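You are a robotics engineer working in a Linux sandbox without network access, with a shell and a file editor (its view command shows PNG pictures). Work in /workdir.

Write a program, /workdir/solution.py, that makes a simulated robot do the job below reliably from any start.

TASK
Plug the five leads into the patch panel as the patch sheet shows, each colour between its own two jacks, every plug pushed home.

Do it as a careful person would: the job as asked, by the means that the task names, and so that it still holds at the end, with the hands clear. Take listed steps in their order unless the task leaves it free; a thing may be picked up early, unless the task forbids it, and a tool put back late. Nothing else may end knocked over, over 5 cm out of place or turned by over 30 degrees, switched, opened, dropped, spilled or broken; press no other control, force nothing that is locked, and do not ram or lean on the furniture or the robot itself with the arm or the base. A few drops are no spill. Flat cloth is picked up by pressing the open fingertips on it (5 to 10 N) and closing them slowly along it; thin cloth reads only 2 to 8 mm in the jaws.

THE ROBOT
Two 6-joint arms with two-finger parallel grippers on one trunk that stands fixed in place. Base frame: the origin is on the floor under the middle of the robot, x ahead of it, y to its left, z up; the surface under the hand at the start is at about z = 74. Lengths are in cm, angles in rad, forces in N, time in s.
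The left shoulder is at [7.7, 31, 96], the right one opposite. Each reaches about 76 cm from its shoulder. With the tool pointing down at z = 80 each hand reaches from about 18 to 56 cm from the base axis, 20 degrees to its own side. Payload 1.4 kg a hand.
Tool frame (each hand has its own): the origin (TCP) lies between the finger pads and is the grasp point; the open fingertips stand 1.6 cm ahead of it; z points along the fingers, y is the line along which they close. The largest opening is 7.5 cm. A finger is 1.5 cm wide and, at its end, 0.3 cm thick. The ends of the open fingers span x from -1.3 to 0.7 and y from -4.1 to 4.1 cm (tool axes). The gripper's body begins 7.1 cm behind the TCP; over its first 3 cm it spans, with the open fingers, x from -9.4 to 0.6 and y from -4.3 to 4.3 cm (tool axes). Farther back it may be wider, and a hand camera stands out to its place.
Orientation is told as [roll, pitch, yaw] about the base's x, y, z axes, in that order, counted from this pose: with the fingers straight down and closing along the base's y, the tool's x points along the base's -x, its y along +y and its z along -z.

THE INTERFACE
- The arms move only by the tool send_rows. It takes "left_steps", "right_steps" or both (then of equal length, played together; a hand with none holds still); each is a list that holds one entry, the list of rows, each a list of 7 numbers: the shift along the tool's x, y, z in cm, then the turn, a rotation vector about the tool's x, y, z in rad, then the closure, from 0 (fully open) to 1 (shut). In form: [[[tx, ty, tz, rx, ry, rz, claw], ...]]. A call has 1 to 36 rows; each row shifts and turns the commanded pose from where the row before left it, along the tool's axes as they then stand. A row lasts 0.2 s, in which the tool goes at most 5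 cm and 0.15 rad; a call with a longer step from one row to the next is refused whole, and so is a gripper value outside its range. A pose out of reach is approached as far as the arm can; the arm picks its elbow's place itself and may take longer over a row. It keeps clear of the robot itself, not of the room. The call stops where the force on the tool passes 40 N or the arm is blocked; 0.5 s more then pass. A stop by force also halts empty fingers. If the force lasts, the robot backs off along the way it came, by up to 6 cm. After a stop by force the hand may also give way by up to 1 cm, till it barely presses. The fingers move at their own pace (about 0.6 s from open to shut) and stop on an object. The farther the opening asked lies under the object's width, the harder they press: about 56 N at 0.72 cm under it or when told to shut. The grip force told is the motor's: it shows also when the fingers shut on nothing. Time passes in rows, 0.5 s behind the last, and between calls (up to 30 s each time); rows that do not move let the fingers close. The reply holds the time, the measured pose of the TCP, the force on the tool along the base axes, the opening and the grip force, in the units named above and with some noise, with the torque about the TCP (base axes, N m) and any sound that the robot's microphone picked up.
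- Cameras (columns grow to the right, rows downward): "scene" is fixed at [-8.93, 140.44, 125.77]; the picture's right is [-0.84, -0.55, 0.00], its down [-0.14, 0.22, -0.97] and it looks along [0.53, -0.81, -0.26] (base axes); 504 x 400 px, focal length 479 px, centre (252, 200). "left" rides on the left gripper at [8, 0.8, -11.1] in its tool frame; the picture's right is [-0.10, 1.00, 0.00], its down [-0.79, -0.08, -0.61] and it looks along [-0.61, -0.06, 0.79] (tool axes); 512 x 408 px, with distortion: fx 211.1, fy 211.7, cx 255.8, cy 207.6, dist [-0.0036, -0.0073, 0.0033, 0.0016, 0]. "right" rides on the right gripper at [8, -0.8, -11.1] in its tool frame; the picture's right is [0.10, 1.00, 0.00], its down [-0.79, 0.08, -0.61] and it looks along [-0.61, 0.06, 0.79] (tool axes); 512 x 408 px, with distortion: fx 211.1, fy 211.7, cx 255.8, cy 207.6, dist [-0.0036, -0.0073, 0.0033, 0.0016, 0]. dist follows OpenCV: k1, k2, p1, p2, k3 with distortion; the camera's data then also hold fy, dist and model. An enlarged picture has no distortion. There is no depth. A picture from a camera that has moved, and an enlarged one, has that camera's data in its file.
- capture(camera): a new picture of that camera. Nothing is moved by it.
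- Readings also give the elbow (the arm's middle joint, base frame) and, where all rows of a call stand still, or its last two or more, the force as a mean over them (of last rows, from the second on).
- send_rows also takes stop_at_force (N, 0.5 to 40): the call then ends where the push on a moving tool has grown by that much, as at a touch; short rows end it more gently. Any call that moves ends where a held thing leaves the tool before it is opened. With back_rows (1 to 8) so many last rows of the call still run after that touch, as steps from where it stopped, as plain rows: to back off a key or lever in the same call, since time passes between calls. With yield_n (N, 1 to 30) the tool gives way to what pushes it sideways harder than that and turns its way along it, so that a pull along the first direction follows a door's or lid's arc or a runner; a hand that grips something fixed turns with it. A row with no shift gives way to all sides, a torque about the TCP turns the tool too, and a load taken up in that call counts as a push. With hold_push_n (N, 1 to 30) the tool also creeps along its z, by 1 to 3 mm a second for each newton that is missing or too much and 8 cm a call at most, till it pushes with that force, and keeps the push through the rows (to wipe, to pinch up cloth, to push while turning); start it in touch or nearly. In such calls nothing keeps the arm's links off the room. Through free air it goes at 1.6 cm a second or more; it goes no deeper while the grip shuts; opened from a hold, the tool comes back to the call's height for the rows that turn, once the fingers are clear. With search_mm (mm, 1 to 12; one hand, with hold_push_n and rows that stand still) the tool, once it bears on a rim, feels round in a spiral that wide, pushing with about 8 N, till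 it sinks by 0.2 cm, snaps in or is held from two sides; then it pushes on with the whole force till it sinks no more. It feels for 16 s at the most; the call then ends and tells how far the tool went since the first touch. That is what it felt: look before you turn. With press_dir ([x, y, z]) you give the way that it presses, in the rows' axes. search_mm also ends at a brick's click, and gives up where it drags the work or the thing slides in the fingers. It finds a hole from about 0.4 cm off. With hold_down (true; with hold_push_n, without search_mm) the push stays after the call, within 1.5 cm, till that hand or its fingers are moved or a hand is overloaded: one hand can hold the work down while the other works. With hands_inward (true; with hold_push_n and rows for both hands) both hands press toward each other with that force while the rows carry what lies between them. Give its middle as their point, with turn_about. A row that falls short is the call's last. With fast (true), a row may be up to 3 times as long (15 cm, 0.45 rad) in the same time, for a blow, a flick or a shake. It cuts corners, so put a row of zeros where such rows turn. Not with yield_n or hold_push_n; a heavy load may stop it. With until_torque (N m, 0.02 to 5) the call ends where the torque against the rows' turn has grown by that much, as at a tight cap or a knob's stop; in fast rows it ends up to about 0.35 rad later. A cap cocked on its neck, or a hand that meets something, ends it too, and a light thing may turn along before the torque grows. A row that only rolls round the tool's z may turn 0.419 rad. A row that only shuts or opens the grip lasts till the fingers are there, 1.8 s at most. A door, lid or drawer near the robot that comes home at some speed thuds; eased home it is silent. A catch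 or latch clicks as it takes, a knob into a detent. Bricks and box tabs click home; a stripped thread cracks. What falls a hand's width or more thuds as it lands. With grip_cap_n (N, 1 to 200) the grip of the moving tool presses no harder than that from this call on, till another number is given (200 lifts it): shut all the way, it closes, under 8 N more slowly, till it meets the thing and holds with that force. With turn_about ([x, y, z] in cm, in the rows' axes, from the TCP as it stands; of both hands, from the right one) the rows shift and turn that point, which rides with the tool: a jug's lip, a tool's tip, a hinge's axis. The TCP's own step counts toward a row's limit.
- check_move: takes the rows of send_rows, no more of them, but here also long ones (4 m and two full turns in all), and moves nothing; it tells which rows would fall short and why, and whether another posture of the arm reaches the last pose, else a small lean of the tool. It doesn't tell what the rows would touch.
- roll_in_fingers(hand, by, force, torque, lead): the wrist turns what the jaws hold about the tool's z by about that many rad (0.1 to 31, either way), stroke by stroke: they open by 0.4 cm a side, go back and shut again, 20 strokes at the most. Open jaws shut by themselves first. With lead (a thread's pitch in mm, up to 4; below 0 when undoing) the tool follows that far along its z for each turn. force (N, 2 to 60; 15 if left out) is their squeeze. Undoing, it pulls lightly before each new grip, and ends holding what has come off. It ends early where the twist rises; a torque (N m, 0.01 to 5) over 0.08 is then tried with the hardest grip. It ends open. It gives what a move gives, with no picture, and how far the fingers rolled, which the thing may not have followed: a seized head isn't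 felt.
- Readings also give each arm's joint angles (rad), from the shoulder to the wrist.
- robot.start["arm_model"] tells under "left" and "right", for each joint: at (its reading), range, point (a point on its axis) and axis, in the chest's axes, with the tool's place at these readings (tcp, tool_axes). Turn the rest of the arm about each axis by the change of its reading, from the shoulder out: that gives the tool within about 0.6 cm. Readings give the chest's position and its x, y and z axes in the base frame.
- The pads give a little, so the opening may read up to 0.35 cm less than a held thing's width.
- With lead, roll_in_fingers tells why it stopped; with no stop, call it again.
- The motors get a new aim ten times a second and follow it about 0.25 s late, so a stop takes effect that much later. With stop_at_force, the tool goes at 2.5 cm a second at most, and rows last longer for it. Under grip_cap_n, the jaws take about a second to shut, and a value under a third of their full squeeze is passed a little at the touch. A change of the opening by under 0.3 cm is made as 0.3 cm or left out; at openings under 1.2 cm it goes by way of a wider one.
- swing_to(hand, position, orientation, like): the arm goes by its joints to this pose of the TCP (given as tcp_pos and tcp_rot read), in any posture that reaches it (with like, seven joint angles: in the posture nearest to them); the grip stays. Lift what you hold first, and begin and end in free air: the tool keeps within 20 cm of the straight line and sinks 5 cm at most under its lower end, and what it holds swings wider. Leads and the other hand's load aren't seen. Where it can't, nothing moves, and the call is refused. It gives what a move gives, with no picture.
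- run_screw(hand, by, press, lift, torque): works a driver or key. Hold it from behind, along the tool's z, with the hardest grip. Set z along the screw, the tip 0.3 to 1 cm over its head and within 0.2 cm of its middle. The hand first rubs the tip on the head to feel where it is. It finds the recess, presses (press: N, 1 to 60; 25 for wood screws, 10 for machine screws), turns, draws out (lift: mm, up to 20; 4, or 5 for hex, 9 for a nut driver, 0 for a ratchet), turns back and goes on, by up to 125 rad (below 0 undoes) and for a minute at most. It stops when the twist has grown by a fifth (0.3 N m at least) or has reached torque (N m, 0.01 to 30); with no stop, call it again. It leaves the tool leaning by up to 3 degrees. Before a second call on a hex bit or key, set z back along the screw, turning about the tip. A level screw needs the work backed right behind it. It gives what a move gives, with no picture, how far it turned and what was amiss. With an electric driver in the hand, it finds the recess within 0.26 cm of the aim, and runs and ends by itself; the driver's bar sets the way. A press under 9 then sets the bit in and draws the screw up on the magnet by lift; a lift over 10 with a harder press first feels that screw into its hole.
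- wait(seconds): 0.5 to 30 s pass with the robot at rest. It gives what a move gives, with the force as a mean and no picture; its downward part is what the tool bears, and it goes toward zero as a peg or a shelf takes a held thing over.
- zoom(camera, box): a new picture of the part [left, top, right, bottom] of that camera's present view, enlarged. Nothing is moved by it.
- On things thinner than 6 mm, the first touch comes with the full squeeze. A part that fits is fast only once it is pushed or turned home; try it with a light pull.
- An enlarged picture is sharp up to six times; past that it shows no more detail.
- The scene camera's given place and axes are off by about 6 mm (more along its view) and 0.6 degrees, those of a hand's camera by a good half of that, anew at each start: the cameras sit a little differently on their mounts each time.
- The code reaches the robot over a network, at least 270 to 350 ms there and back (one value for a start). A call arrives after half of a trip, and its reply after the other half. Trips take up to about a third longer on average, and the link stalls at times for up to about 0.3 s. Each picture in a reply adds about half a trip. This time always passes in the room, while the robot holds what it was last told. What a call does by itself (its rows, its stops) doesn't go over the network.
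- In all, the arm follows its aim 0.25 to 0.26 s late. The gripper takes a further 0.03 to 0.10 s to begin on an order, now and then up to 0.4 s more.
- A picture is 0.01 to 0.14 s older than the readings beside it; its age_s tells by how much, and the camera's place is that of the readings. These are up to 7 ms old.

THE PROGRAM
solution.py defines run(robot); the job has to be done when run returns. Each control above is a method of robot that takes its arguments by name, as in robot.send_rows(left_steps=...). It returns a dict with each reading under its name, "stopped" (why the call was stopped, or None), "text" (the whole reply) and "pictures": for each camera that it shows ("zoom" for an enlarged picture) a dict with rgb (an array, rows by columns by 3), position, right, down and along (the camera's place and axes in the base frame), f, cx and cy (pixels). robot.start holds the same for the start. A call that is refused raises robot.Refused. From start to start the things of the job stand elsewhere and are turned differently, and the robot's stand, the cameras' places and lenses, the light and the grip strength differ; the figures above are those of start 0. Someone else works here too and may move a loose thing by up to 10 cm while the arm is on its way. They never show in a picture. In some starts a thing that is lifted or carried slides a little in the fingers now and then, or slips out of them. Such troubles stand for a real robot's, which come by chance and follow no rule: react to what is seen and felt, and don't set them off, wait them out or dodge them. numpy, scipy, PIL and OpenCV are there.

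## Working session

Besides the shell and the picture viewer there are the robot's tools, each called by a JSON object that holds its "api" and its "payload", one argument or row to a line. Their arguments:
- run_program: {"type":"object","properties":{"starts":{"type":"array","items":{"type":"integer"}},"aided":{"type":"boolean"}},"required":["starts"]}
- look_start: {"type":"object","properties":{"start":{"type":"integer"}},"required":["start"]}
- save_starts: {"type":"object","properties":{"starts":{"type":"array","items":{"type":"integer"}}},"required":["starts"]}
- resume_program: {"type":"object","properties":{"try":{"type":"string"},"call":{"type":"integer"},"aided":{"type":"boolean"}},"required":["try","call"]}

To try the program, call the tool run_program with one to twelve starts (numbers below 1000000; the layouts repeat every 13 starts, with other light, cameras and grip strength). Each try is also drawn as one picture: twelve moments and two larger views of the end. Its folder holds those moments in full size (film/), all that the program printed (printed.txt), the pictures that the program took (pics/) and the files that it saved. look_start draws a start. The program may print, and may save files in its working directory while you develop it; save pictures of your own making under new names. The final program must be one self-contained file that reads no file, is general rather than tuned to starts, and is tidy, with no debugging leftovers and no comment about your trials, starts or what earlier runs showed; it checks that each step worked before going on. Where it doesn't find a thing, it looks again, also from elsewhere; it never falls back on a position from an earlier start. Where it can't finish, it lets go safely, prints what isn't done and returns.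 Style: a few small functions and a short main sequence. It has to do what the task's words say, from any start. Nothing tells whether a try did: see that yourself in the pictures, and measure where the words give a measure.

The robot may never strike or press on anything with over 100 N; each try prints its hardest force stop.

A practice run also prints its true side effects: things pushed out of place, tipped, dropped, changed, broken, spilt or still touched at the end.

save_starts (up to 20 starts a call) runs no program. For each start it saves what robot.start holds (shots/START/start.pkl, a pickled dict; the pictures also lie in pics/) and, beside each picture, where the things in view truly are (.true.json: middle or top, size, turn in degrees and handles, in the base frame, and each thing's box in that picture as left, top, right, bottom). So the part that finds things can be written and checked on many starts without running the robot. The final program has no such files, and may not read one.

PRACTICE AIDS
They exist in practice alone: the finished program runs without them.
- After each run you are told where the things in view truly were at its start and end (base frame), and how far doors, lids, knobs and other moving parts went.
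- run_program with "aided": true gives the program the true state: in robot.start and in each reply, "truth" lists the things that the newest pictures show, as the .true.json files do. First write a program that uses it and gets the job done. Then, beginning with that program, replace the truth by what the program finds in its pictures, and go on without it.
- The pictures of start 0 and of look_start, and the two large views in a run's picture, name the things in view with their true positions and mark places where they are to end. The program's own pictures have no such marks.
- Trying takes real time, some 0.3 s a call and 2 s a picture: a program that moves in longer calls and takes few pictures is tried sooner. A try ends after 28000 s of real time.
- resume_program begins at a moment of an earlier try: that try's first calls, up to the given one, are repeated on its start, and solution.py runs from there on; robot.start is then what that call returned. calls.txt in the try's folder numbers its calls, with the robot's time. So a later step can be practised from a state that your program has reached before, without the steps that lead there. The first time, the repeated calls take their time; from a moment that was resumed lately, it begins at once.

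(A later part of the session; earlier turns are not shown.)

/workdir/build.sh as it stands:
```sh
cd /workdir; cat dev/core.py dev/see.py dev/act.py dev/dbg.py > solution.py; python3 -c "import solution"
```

View /workdir/tmp/a.png

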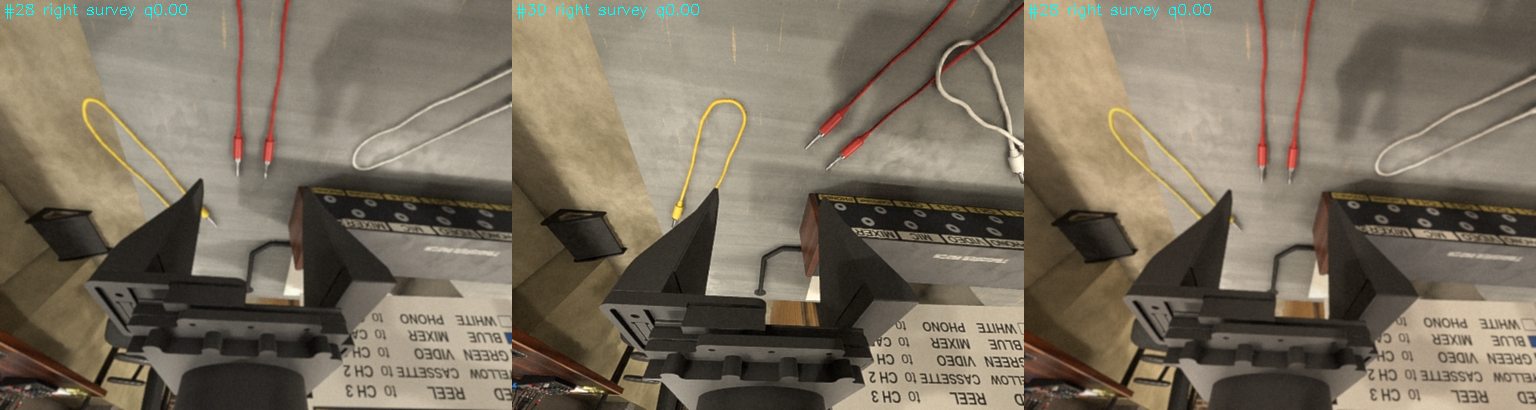

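```bash
cd /workdir && sh build.sh && wc -l dev/*.py solution.py && python3 -c "import ast;ast.parse(open('solution.py').read())"
```

```text
   567 dev/act.py
    56 dev/base.py
    20 dev/cal.py
   309 dev/core.py
   300 dev/core_old.py
    94 dev/dbg.py
    20 dev/e2.py
    21 dev/e3.py
    55 dev/e4.py
    31 dev/e5.py
    59 dev/e6.py
    64 dev/e7.py
    74 dev/e8.py
    16 dev/r1.py
    21 dev/r2.py
    22 dev/r3.py
     3 dev/r4.py
     6 dev/r5.py
     7 dev/r6.py
   211 dev/see.py
   143 dev/see_old.py
    36 dev/vis.py
    38 dev/x1.py
  1181 solution.py
  3354 total
```

```bash
cd /workdir && cat dev/core.py
```

```text
from functools import lru_cache
from itertools import product

import cv2
import numpy as np
from scipy.optimize import least_squares
from scipy.spatial.transform import Rotation

HANDS = ("left", "right")
TABLE = 74.0
UP = np.array([0.0, 0.0, 1.0])
JOINTS = [0, 1, 3, 4, 5, 6]
STIFFNESS = np.array([8000, 8000, 8000, 1000, 1000, 1000])
LEAST_ELBOW = 0.42
GRIP = np.array([0.1, 0.0, 1.0])
JACKS = np.array([[0, 19.25 - 7 * i, 7.0] for i in range(6)] + [[0, 15.75 - 7 * i, 3.6] for i in range(6)])
FINGERTIP = np.array([0.55, 0.0, 1.55])
OPEN_TIPS = FINGERTIP + [[0, -3.9, 0], [0, 3.9, 0]]


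def turn(vector):
    return cv2.Rodrigues(np.array(vector, float))[0]


def turn_of(matrix):
    return Rotation.from_matrix(matrix).as_rotvec()


def frame(origin, axes=np.eye(3)):
    pose = np.eye(4)
    pose[:3, :3], pose[:3, 3] = axes, origin
    return pose


def apply(pose, points):
    return np.asarray(points, float) @ pose[:3, :3].T + pose[:3, 3]


def wrap(angle):
    return (angle + np.pi) % (2 * np.pi) - np.pi


def heading(yaw):
    return np.array([np.cos(yaw), np.sin(yaw), 0.0])


def tool_axes(roll, pitch, yaw):
    return Rotation.from_euler("xyz", [roll, pitch, yaw]).as_matrix() @ np.diag([-1.0, 1.0, -1.0])


def tool_pose(spot):
    """A spot is [x, y, z, roll, pitch, yaw] of the TCP."""
    return frame(spot[:3], tool_axes(*spot[3:]))


def spot_of(pose):
    return np.r_[pose[:3, 3], Rotation.from_matrix(pose[:3, :3] @ np.diag([-1.0, 1.0, -1.0])).as_euler("xyz")]


def camera_pose(picture):
    axes = np.array([picture["right"], picture["down"], picture["along"]]).T
    return frame(picture["position"], Rotation.from_matrix(axes).as_matrix())


class View:
    """An undistorted picture with the pose of its camera."""

    def __init__(self, picture, arm):
        self.rgb, self.arm, self.joints = picture["rgb"], arm, arm.joints
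        self.f, self.centre = picture["f"], np.array([picture["cx"], picture["cy"]]) - 0.5
        self.read_tool = camera_pose(picture) @ np.linalg.inv(arm.mount)
        self.slack = np.linalg.inv(arm.forward(self.joints)[0]) @ self.read_tool
        self.place(arm.error)

    def place(self, error):
        self.tool = frame(error[12:]) @ self.arm.forward(self.joints + error[:6])[0] @ self.slack
        self.pose = self.tool @ self.arm.mount @ frame(error[6:9], turn(error[9:12]))

    def project(self, points):
        local = (np.asarray(points, float) - self.pose[:3, 3]) @ self.pose[:3, :3]
        return self.f * local[..., :2] / np.maximum(local[..., 2:], 1e-2) + self.centre

    def sample(self, points, image=None):
        uv = np.clip(self.project(points), -9, 9999).astype(np.float32)
        return cv2.remap(self.rgb if image is None else image, uv[..., 0], uv[..., 1], cv2.INTER_LINEAR)


class Arm:
    """One arm: its kinematics, the errors of its joints and camera, and its moves in true coordinates."""

    def __init__(self, robot, side):
        self.robot, self.side, self.sign = robot, side, 1 if side == "left" else -1
        model = robot.start["arm_model"][side]
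        chest = frame(robot.start["chest position"], np.array(robot.start["chest axes"]).T)
        self.zero, self.limits = np.array(model["at"])[JOINTS], np.array(model["range"])[JOINTS] + [0.06, -0.06]
        self.limits[2, 0] = LEAST_ELBOW
        self.points = apply(chest, np.array(model["point"])[JOINTS])
        self.axes = np.array(model["axis"])[JOINTS] @ chest[:3, :3].T
        self.axes /= np.linalg.norm(self.axes, axis=1)[:, None]
        self.home = chest @ frame(model["tcp"], Rotation.from_matrix(np.array(model["tool_axes"]).T).as_matrix())
        self.error, self.opening, self.heard, self.grey = np.zeros(15), 7.5, "", np.ones(3)
        self.note(robot.start)
        self.command = self.read
        self.mount = np.linalg.inv(self.read) @ camera_pose(robot.start["pictures"][side])
        self.lens = robot.start["pictures"][side]

    def note(self, reply):
        self.reply = reply
        self.read = tool_pose(np.r_[reply[self.side + "_tcp_pos"], reply[self.side + "_tcp_rot"]])
        self.joints = np.array(reply[self.side + "_joint angles"])[JOINTS]
        self.width = reply[self.side + "_gripper_width"]
        self.heard += str(reply.get("heard", ""))

    def forward(self, joints):
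        pose, axes, points = np.eye(4), [], []
        for axis, point, angle in zip(self.axes, self.points, joints - self.zero):
            axes.append(pose[:3, :3] @ axis)
            points.append(pose[:3, :3] @ point + pose[:3, 3])
            step = turn(axis * angle)
            pose = pose @ frame(point - step @ point, step)
        return pose @ self.home, np.array(axes), np.array(points)

    def solve(self, pose, joints=None):
        """The joint readings that bring the true tool nearest to this pose, and whether it gets there."""
        if joints is None:
            bearing = np.arctan2(*(pose[:3, 3] - self.points[0])[1::-1])
            joints = np.array([-self.sign * bearing, 0.4, 1.7, 0.4, 1.57, self.sign * wrap(spot_of(pose)[5] - bearing)])
        for _ in range(25):
            joints = np.clip(joints, self.limits[:, 0], self.limits[:, 1])
            now, axes, points = self.forward(joints + self.error[:6])
            miss = np.r_[pose[:3, 3] - self.error[12:] - now[:3, 3], 12 * cv2.Rodrigues(pose[:3, :3] @ now[:3, :3].T)[0].ravel()]
            if np.linalg.norm(miss) < 0.01:
                return joints, True
            jacobian = np.vstack([np.cross(axes, now[:3, 3] - points).T, 12 * axes.T])
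            pull = jacobian.T @ miss
            jacobian[:, np.where(pull > 0, joints >= self.limits[:, 1], joints <= self.limits[:, 0])] = 0
            step = np.linalg.solve(jacobian.T @ jacobian + 0.5 * np.eye(6), jacobian.T @ miss)
            joints = joints + step / max(1, np.abs(step).max() / 0.4)
        return np.clip(joints, self.limits[:, 0], self.limits[:, 1]), False

    def pose(self):
        slack = np.linalg.inv(self.forward(self.joints)[0]) @ self.read
        return frame(self.error[12:]) @ self.forward(self.joints + self.error[:6])[0] @ slack

    def rows(self, poses, pace):
        rows, last = [], self.command
        for pose in poses:
            step = np.linalg.inv(last) @ pose
            spin = turn_of(step[:3, :3])
            count = int(max(np.linalg.norm(step[:3, 3]) / pace, np.linalg.norm(spin) / 0.145)) + 1
            for i in range(count):
                shift = turn(-spin * i / count) @ step[:3, 3] / count
                rows.append([float(v) for v in (*shift, *spin / count, 1 - self.opening / 7.5)])
            last = pose
        return rows

    def send(self, poses, pace=4.9):
        """Command these poses, in rows no longer than pace; False if the arm was stopped or fell short."""
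        rows = self.rows(poses, pace)
        for first in range(0, len(rows), 36):
            self.note(self.robot.send_rows(**{self.side + "_steps": [rows[first:first + 36]]}))
            if self.reply["stopped"] or "out of reach" in self.reply["text"] or "now the measured" in self.reply["text"]:
                self.command = self.read
                return False
        self.command = poses[-1]
        return True

    def move(self, *goals, step=3.5):
        """Go along straight legs through these poses, or as near to them as the arm can."""
        drift = np.linalg.inv(self.read) @ self.command
        if np.linalg.norm(drift[:3, 3]) > 1.2 or np.linalg.norm(turn_of(drift[:3, :3])) > 0.04:
            self.command = self.read
        here, joints, poses = spot_of(self.pose()), self.joints, []
        for goal in goals:
            leg = spot_of(goal) - here
            count = int(max(np.linalg.norm(leg[:3]) / step, np.linalg.norm(leg[3:]) / 0.11)) + 1
            for share in [*np.arange(1, count) / count, 1, 1]:
                joints = self.solve(tool_pose(here + leg * share), joints)[0]
                poses.append(self.forward(joints)[0])
            here = here + leg
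        if self.send(poses):
            return True
        gaps = [np.linalg.norm(goal[:3, 3] - self.pose()[:3, 3]) for goal in goals[:-1]] + [7]
        passed = int(np.argmin(gaps)) + 1
        return not self.reply["stopped"] and passed < len(goals) and self.move(*goals[passed:], step=step)

    def step_to(self, pose, pace=1.5):
        """A short move that also works off what friction has left."""
        return self.send([self.command @ np.linalg.inv(self.pose()) @ pose] * 2, pace)

    def leaning(self, pose, force):
        """The pose to command so that the soft joints hold the tool at pose while it pushes with force."""
        joints = self.solve(pose, self.joints)[0]
        now, axes, points = self.forward(joints)
        return self.forward(joints + np.cross(axes, apply(now, GRIP) - points) @ force / STIFFNESS)[0]

    def grip(self, opening):
        self.opening = opening
        self.send([self.command] * 2)

    def look(self, points=None, margin=0):
        """A picture of the whole view, or enlarged round these points."""
        height, width = self.lens["rgb"].shape[:2]
        box = [0, 0, width, height]
        if points is not None:
            pose = self.pose() @ self.mount @ frame(self.error[6:9], turn(self.error[9:12]))
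            local = apply(np.linalg.inv(pose), np.atleast_2d(points))
            uv = self.lens["f"] * local[:, :2] / np.maximum(local[:, 2:], 1) + [self.lens["cx"], self.lens["cy"]]
            half = np.clip((np.ptp(uv, axis=0) / 2 + margin) / [width, height], 1 / 12, 0.5).max() * np.array([width, height])
            middle = np.clip((uv.min(0) + uv.max(0)) / 2, half, [width, height] - half)
            box = [*middle - half, *middle + half]
        reply = self.robot.zoom(camera=self.side, box=[int(round(v)) for v in box])
        return View(reply["pictures"]["zoom"], self)


def peaks(score, radius, least):
    """Local maxima as (column, row, score), finer than a pixel."""
    found = []
    tops = (score == cv2.dilate(score, np.ones((2 * radius + 1,) * 2))) & (score > least)
    for y, x in zip(*np.nonzero(tops[1:-1, 1:-1])):
        row, column = score[y + 1, x:x + 3], score[y:y + 3, x + 1]
        shift = [(v[2] - v[0]) / (2 * (2 * v[1] - v[0] - v[2]) + 1e-9) for v in (row, column)]
        found.append([x + 1 + shift[0], y + 1 + shift[1], row[1]])
    return np.array(found).reshape(-1, 3)


def upright_grid(plane, ys, zs):
    """Points on the plane x = 0 of this frame, in rows of equal z."""
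    return apply(plane, np.stack(np.broadcast_arrays(0.0, ys[None], zs[:, None]), -1))


def round_marks(view, plane, image, radii, least, cell=0.1):
    """Places (y, z) on an upright plane where the image shows a light ring between these radii."""
    ys, zs = np.arange(-34, 34, cell), np.arange(-9, 19, cell)
    flat = view.sample(upright_grid(plane, ys, zs), image).astype(np.float32)
    half = round(1.4 * radii[1] / cell)
    radius = np.hypot(*np.mgrid[-half:half + 1, -half:half + 1]) * cell
    ring = cv2.GaussianBlur(((radius >= radii[0]) & (radius < radii[1])).astype(np.float32), (0, 0), 0.12 / cell)
    found = peaks(cv2.matchTemplate(flat, ring, cv2.TM_CCOEFF_NORMED), half // 2, least)
    return (found[:, :2] + half) * cell + [ys[0], zs[0]]


def match_pattern(pattern, places, scales=(0.75, 1.3), shift=99.0):
    """Pairs (pattern index, place index) of the best fit of the jacks' pattern among these places."""
    best, best_score = [], 0
    model, seen = pattern @ [1, 1j], places @ [1, 1j]
    full = np.c_[pattern, np.ones(len(pattern))]
    for a, b in np.ndindex(len(seen), len(seen)):
        ratio = (seen[a] - seen[b]) / (model[0] - model[1])
        if not scales[0] < abs(ratio) < scales[1] or abs(np.angle(ratio)) > 0.25:
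            continue
        for i in range(len(model)):
            guess = seen[a] + ratio * (model - model[i])
            for gate in (1.2, 1.0, 0.8):
                gaps = np.abs(guess[:, None] - seen)
                hit = np.flatnonzero(gaps.min(1) < gate * abs(ratio))
                if np.linalg.matrix_rank(full[hit]) == 3 and len(hit) > 3:
                    guess = full @ np.linalg.lstsq(full[hit], seen[gaps[hit].argmin(1)], rcond=None)[0]
            moved = abs((guess - model)[hit].mean()) if len(hit) else np.inf
            score = len(hit) - 0.01 * moved
            if moved < shift and score > best_score:
                best, best_score = list(zip(hit, gaps[hit].argmin(1))), score
    return best


def sight_jacks(view, panel, shift):
    """The jacks seen in a picture, as indices and pixels."""
    places = round_marks(view, panel, view.rgb[..., 2].copy(), (0.35, 1.0), 0.75)
    pairs = np.array(match_pattern(JACKS[:, 1:], places, shift=shift), int).reshape(-1, 2)
    return pairs[:, 0], view.project(apply(panel, np.insert(places[pairs[:, 1]], 0, 0, axis=1)))


def panel_frame(x, y, yaw):
    return frame([x, y, TABLE], turn(UP * yaw))


def sight_fingertips(view):
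    """The pixels of the two open fingertips, dark against the table, or None."""
    value, pixels = cv2.GaussianBlur(view.rgb.max(2), (0, 0), 1).astype(float), []
    reach = int(0.075 * view.f)
    for u, v in view.project(apply(view.tool, OPEN_TIPS)).astype(int):
        left, top = max(u - reach, 0), max(v - reach, 0)
        patch = value[top:v + 2 * reach, left:u + reach]
        dark, light = np.percentile(patch, 8), np.percentile(patch[:reach], 25)
        _, labels = cv2.connectedComponents((patch < dark + 0.45 * (light - dark)).astype(np.uint8))
        rows, columns = np.nonzero(labels == np.bincount(labels[-1], labels[-1] > 0).argmax())
        if light < 1.4 * dark or rows.min() < 2:
            return None
        pixels.append([left + columns[rows < rows.min() + 0.006 * view.f].mean(), top + rows.min() - 0.5])
    return np.array(pixels)


def calibrate(arms, sightings, panel):
    """Fit both arms' errors and the panel's pose to sightings of the jacks and of the fingertips."""
    spread = np.tile(np.r_[0.03, 0.02, 0.015, 0.04, 0.04, 0.04, [0.35] * 3, [0.006] * 3, [0.5] * 3], 2)

    def misses(values):
        jacks, out = apply(panel_frame(*values[30:]), JACKS), [values[:30] / spread]
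        for view, indices, pixels in sightings:
            view.place(values[:15] if view.arm is arms[0] else values[15:30])
            points = apply(view.tool, OPEN_TIPS) if indices is None else jacks[indices]
            out.append((view.project(points) - pixels).ravel() / view.f / 0.002)
            out.append((view.tool[:3, 3] - view.read_tool[:3, 3]) / 1.2)
        return np.concatenate(out)

    first = np.r_[arms[0].error, arms[1].error, panel[:2, 3], np.arctan2(panel[1, 0], panel[0, 0])]
    fit = least_squares(misses, first, loss="soft_l1", x_scale=np.r_[spread, 1, 1, 0.03], max_nfev=25)
    arms[0].error, arms[1].error = fit.x[:15], fit.x[15:30]
    return panel_frame(*fit.x[30:])
```

```bash
cd /workdir && cat dev/see.py
```

```text
HUES = {"red": (0, 18), "yellow": (58, 23), "green": (135, 30), "blue": (215, 32)}
COLOURS = [*HUES, "white"]
RADIUS, HALF_BODY, COLLAR, SHAFT = 0.75, 1.6, 2.0, 3.0
FRONT_EDGE = (-1.0, -0.7, -0.4, -0.12, 0.12, 0.4, 0.7, 1.0)
PROFILE = [(along, RADIUS - 0.01) for along in np.linspace(-1.3, 1.4, 7)] + [(-2.2, 0.37), (-2.6, 0.32)]
CELL = 0.2


def likeness(rgb, grey, colour):
    """How much each pixel looks like a lead of this colour; a lead stands out by about 0.3."""
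    balanced = (rgb / (grey / grey.mean())).astype(np.float32) + 4
    if colour == "white":
        return np.log(balanced.min(-1))
    hue, saturation, value = np.moveaxis(cv2.cvtColor(balanced, cv2.COLOR_RGB2HSV), -1, 0)
    off = np.abs((hue - HUES[colour][0] + 180) % 360 - 180) / HUES[colour][1]
    vivid = np.clip(np.minimum(saturation, 2 * saturation - 0.3), 0, 0.6)
    return vivid * np.clip(1.8 - off, 0, 1) * np.clip(value / 40, 0, 1)


def wiring_in(view, plane, least):
    """Each colour's two jacks as the sheet's diagram shows them, or None."""
    places = round_marks(view, plane, view.rgb.max(2), (0, 0.8), least)
    pairs = dict(match_pattern(JACKS[:, 1:] * [0.87, 0.68], places))
    if len(pairs) < len(JACKS):
        return None
    dots = apply(plane, [[np.r_[0, places[pairs[jack]]] for jack in range(len(JACKS))]])
    rgb = view.sample(dots, cv2.blur(view.rgb, (3, 3)))
    wiring = {c: list(np.flatnonzero(likeness(rgb, view.arm.grey, c)[0] > 0.3)) for c in HUES}
    plain = [jack for jack in np.argsort(-likeness(rgb, view.arm.grey, "white")[0]) if jack not in sum(wiring.values(), [])]
    wiring["white"] = plain[:2]
    return wiring if all(len(jacks) == 2 for jacks in wiring.values()) else None


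def ring_shift(view, jack, hole):
    """How far a jack's ring lies from this frame, along its face, judged by the half that faces up."""
    angles = np.linspace(-1.5, 1.5, 21)
    rays = np.stack([0 * angles, np.sin(angles), np.cos(angles)], -1)
    steps = np.arange(-0.8, 0.81, 0.04)
    shifts = upright_grid(np.eye(4), steps, steps).reshape(-1, 3)
    image = np.log(cv2.GaussianBlur(view.rgb.min(2), (0, 0), 1).astype(np.float32) + 10)
    score = 0
    for light, dark in [(0.92, 1.08)] + [(0.5, 0.3)] * hole:
        inner, outer = (view.sample(apply(jack, shifts[:, None] + r * rays), image) for r in (light, dark))
        score = score + np.tanh((inner - outer) / 0.5).mean(1) / (1 + hole)
    best = score > score.max() - 0.04
    return shifts[best].mean(0) if score.max() > 0.45 else np.zeros(3), score.max()


def plug_frame(x, y, z, yaw, rise=0.0):
    """A plug's frame lies in the middle of its body, with x toward the tip."""
    return frame([x, y, z], turn(UP * yaw) @ turn([0, -rise, 0]))


def yaw_of(pose):
    return np.arctan2(pose[1, 0], pose[0, 0])


def unit(vectors):
    return vectors / np.linalg.norm(vectors, axis=-1, keepdims=True)


def outline(plugs, eye, band, flanks):
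    """Pairs of points just inside and just outside these plugs' coloured part as seen from eye, the front edge first."""
    yaw, rise = plugs[:, 3], plugs[:, 4]
    axis = np.stack([np.cos(yaw) * np.cos(rise), np.sin(yaw) * np.cos(rise), np.sin(rise)], -1)
    sight = eye - plugs[:, :3]
    ahead = (sight * axis).sum(1, keepdims=True)
    near = unit(sight - ahead * axis)
    side, onward = np.cross(axis, near), unit(np.cross(np.cross(sight, axis), sight))
    rim = RADIUS / np.linalg.norm(sight - ahead * axis, axis=1, keepdims=True)
    rear = np.where(ahead < -HALF_BODY, -near, near)
    edges, ends = [], []
    for a in FRONT_EDGE:
        point = HALF_BODY * axis + RADIUS * (np.cos(a) * near + np.sin(a) * side)
        edges.append((point, onward + 0.5 * np.sin(a) * side))
        if not flanks and abs(a) < 1:
            ends += [(point - 0.06 * onward, point + beyond * onward) for beyond in (0.2, 0.35)]
    for outward in (-side, side):
        for a in (0.85, 1.0, 1.15) if flanks else (0.55, 0.8, 1.05, 1.3):
            point = (0.04 - HALF_BODY) * axis + 0.69 * (np.cos(a) * rear + np.sin(a) * outward)
            edges.append((point, 0.7 * outward - onward))
        if flanks:
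            flank = np.sqrt(np.maximum(1 - rim ** 2, 0)) * outward + rim * near
            edges += [(along * axis + radius * flank, outward) for along, radius in PROFILE]
            ends += [(-2.1 * axis + 0.15 * outward, along * axis + 0.17 * outward) for along in (3.2, 4.0)]
    pairs = [(point - band * unit(normal), point + band * unit(normal)) for point, normal in edges] + ends
    return plugs[:, None, :3] + np.moveaxis(np.array(pairs), 0, 2)


@lru_cache(maxsize=4)
def lead_image(view, colour):
    """The picture's likeness to this colour, left blank where other leads are; glare could be any colour."""
    others = np.max([likeness(view.rgb, view.arm.grey, other) for other in HUES if other != colour], 0)
    glare = np.clip((cv2.GaussianBlur(view.rgb[..., 1].astype(np.float32), (0, 0), 1) - 236) / 50, 0, 0.25)
    image = np.maximum(cv2.GaussianBlur(likeness(view.rgb, view.arm.grey, colour), (0, 0), 0.7), glare)
    return np.where(cv2.blur(others, (3, 3)) > 0.33, np.nan, image)


def outline_match(view, colour, guess, steps, band, flanks=True, front=1.0):
    """How well (up to 1) the plugs that lie these steps (x, y, z, yaw, rise) from guess suit the picture."""
    pairs = apply(guess, outline(steps, apply(np.linalg.inv(guess), view.pose[:3, 3]), band, flanks))
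    inner, outer = (view.sample(points, lead_image(view, colour)) for points in pairs)
    weights = np.where(np.arange(inner.shape[1]) < len(FRONT_EDGE), front, 1)
    contrast = np.tanh((inner - outer) / 0.2)
    return np.nan_to_num(contrast) @ weights / (np.where(np.isnan(contrast), 0.4, 1) @ weights)


def fit_plug(view, colour, guess, spread, flanks=True):
    """The plug near guess that best suits the picture, and how well; spread is the doubt of each step."""
    pixel = np.linalg.norm(view.pose[:3, 3] - guess[:3, 3]) / view.f
    random, mean, cover = np.random.default_rng(0), np.zeros(5), np.eye(5)
    for band in np.geomspace(0.4 if flanks else 0.15, max(0.03, 1.2 * pixel), 14):
        steps = random.multivariate_normal(mean, cover, 600)
        cost = (0.004 if flanks else 0.02) * (steps ** 2).sum(1) - outline_match(view, colour, guess, steps * spread, band, flanks)
        best = steps[np.argsort(cost)[:50]]
        mean, cover = best.mean(0), 0.4 * cover + 1.1 * np.cov(best.T)
    quality = outline_match(view, colour, guess, mean[None] * spread, max(0.12, 1.6 * pixel), flanks)[0]
    return guess @ plug_frame(*mean * spread), quality


def in_sight(view, points, panel, boxes):
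    """Which points of the table a wide picture shows from well above, hidden by neither the gripper nor the boxes."""
    eye, uv, inverse = view.pose[:3, 3], view.project(points), np.linalg.inv(panel)
    seen = (uv > 1).all(-1) & (uv < np.multiply(view.rgb.shape[1::-1], [1, 0.66]) - 2).all(-1)
    seen &= eye[2] - points[..., 2] > 0.45 * np.linalg.norm(points - eye, axis=-1)
    start, sight = apply(inverse, eye), (points - eye) @ inverse[:3, :3].T + 1e-9
    for low, high in boxes:
        a, b = (low - start) / sight, (high - start) / sight
        seen &= np.minimum(a, b).max(-1) > np.minimum(np.maximum(a, b).min(-1), 1)
    return seen


def top_view(view, grid, seen, colour):
    """A map over the seen part of grid of how surely a lead of this colour lies there (0 to 1)."""
    image = likeness(view.sample(grid), view.arm.grey, colour)
    if colour != "white":
        return np.clip((image - 0.15) / 0.17, 0, 1) * seen
    ground = cv2.medianBlur((40 * np.where(seen, image, np.median(image[seen]))).astype(np.uint8), 23) / 40
    return np.clip((image - ground - 0.05) / 0.3, 0, 1) * seen


def plug_stencil(yaw):
    """Weights that respond to a plug's coloured part lying at this yaw, on the map."""
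    y, x = np.mgrid[-22:23, -22:23] * CELL
    along, across = x * np.cos(yaw) + y * np.sin(yaw), np.abs(y * np.cos(yaw) - x * np.sin(yaw))
    parts = [(1.0, (np.abs(along) < 1.5) & (across < 0.7)), (0.3, (along < -1.9) & (along > -3.6) & (across < 0.25)),
             (-0.6, (np.abs(along) < 2.2) & (across > 1.2) & (across < 1.7)), (-0.4, (along > 2.3) & (along < 4) & (across < 0.8))]
    return sum(weight * part / part.sum() for weight, part in parts).astype(np.float32)


def fit_either_way(view, colour, guess):
    fits = [fit_plug(view, colour, guess @ plug_frame(0, 0, 0, flip), [0.6, 0.3, 0.05, 0.2, 0.04]) for flip in (0, np.pi)]
    return max(fits, key=lambda fit: fit[1])


def fit_closely(view, colour, guess):
    """Fit a plug from close by: at the height of guess unless it clearly lies higher."""
    flat, free = (fit_plug(view, colour, guess, [0.6, 0.5, height, 0.12, 0.04]) for height in (0.01, 0.4))
    return free if free[1] > flat[1] + 0.05 and free[0][2, 3] > guess[2, 3] + 0.3 else flat


def fit_cord(view, colour, guess, reach=1.5):
    """The stretch of cord within reach to either side of guess, and how well it suits the picture."""
    steps = np.array(list(product(np.arange(-reach, reach + 0.01, 0.1), np.linspace(-0.5, 0.5, 11))))
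    stretches = [guess @ plug_frame(0, aside, 0, yaw) for aside, yaw in steps]
    lines = [np.linspace([-1.5, aside, 0], [1.5, aside, 0], 9) for aside in (0, -0.6, 0.6)]
    middle, left, right = (view.sample([apply(s, line) for s in stretches], lead_image(view, colour)) for line in lines)
    match = np.nan_to_num(np.tanh((middle - np.fmax(left, right)) / 0.12)).mean(1)
    best = np.argmax(match - np.abs(steps) @ [0.05, 0.1])
    return stretches[best], match[best]


def crossed(view, colour, pose, width):
    """Whether another lead lies across a strip this wide along the frame's x."""
    strip = np.stack(np.meshgrid(np.linspace(-1.6, 1.6, 17), np.linspace(-width / 2, width / 2, 9), 0.0), -1)[:, :, 0]
    return np.isnan(view.sample(apply(pose, strip), lead_image(view, colour))).mean() > 0.05


def free_cord(view, colour, plug):
    """Stretches of this plug's cord that no other lead comes near, each with its distance from the plug."""
    stretch, found = plug_frame(*plug[:2, 3], TABLE + RADIUS, yaw_of(plug)) @ frame([-3.5, 0, 0]), []
    for behind in np.arange(5, 14, 1.5):
        stretch, quality = fit_cord(view, colour, stretch @ frame([-1.5, 0, 0]), 0.5)
        if quality > 0.5 and not crossed(view, colour, stretch, 3):
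            found.append((stretch, behind))
    return found


def gap_in(view, colour, seat):
    """How far a plug stands out from its seat: infinite for an empty jack, None if the picture is unclear."""
    ring = seat @ frame([COLLAR, 0, 0])
    steps = np.array([[-gap, y, 0, 0, 0] for gap in np.arange(-0.25, 2.7, 0.05) for y in np.arange(-0.2, 0.21, 0.05)])
    match = outline_match(view, colour, seat @ frame(ring_shift(view, ring, hole=False)[0]), steps, 0.1, front=0.4)
    if match.max() > 0.55:
        return -steps[match > match.max() - 0.02, 0].mean()
    return np.inf if ring_shift(view, ring, hole=True)[1] > 0.75 else None


def spot_plugs(view, colour, panel, boxes):
    """What may be plugs of this colour lying on the table in a wide picture, the likeliest first."""
    xs, ys = np.arange(14, 70, CELL), panel[1, 3] + np.arange(-62, 62, CELL)
    grid = np.stack(np.broadcast_arrays(xs[None], ys[:, None], TABLE + RADIUS), -1)
    image = top_view(view, grid, in_sight(view, grid, panel, boxes), colour).astype(np.float32)
    yaws = np.linspace(-np.pi, np.pi, 24, endpoint=False)
    scores = np.array([cv2.filter2D(image, -1, plug_stencil(yaw), borderType=cv2.BORDER_CONSTANT) for yaw in yaws])
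    tops = sorted(peaks(scores.max(0), 4, 0.5), key=lambda peak: -peak[2])[:12]
    cells = [(round(row), round(column)) for column, row, _ in tops]
    fits = [fit_either_way(view, colour, plug_frame(*grid[cell], yaws[scores[(..., *cell)].argmax()])) for cell in cells]
    return [plug for plug, quality in sorted(fits, key=lambda fit: -fit[1]) if quality > 0.5]
```

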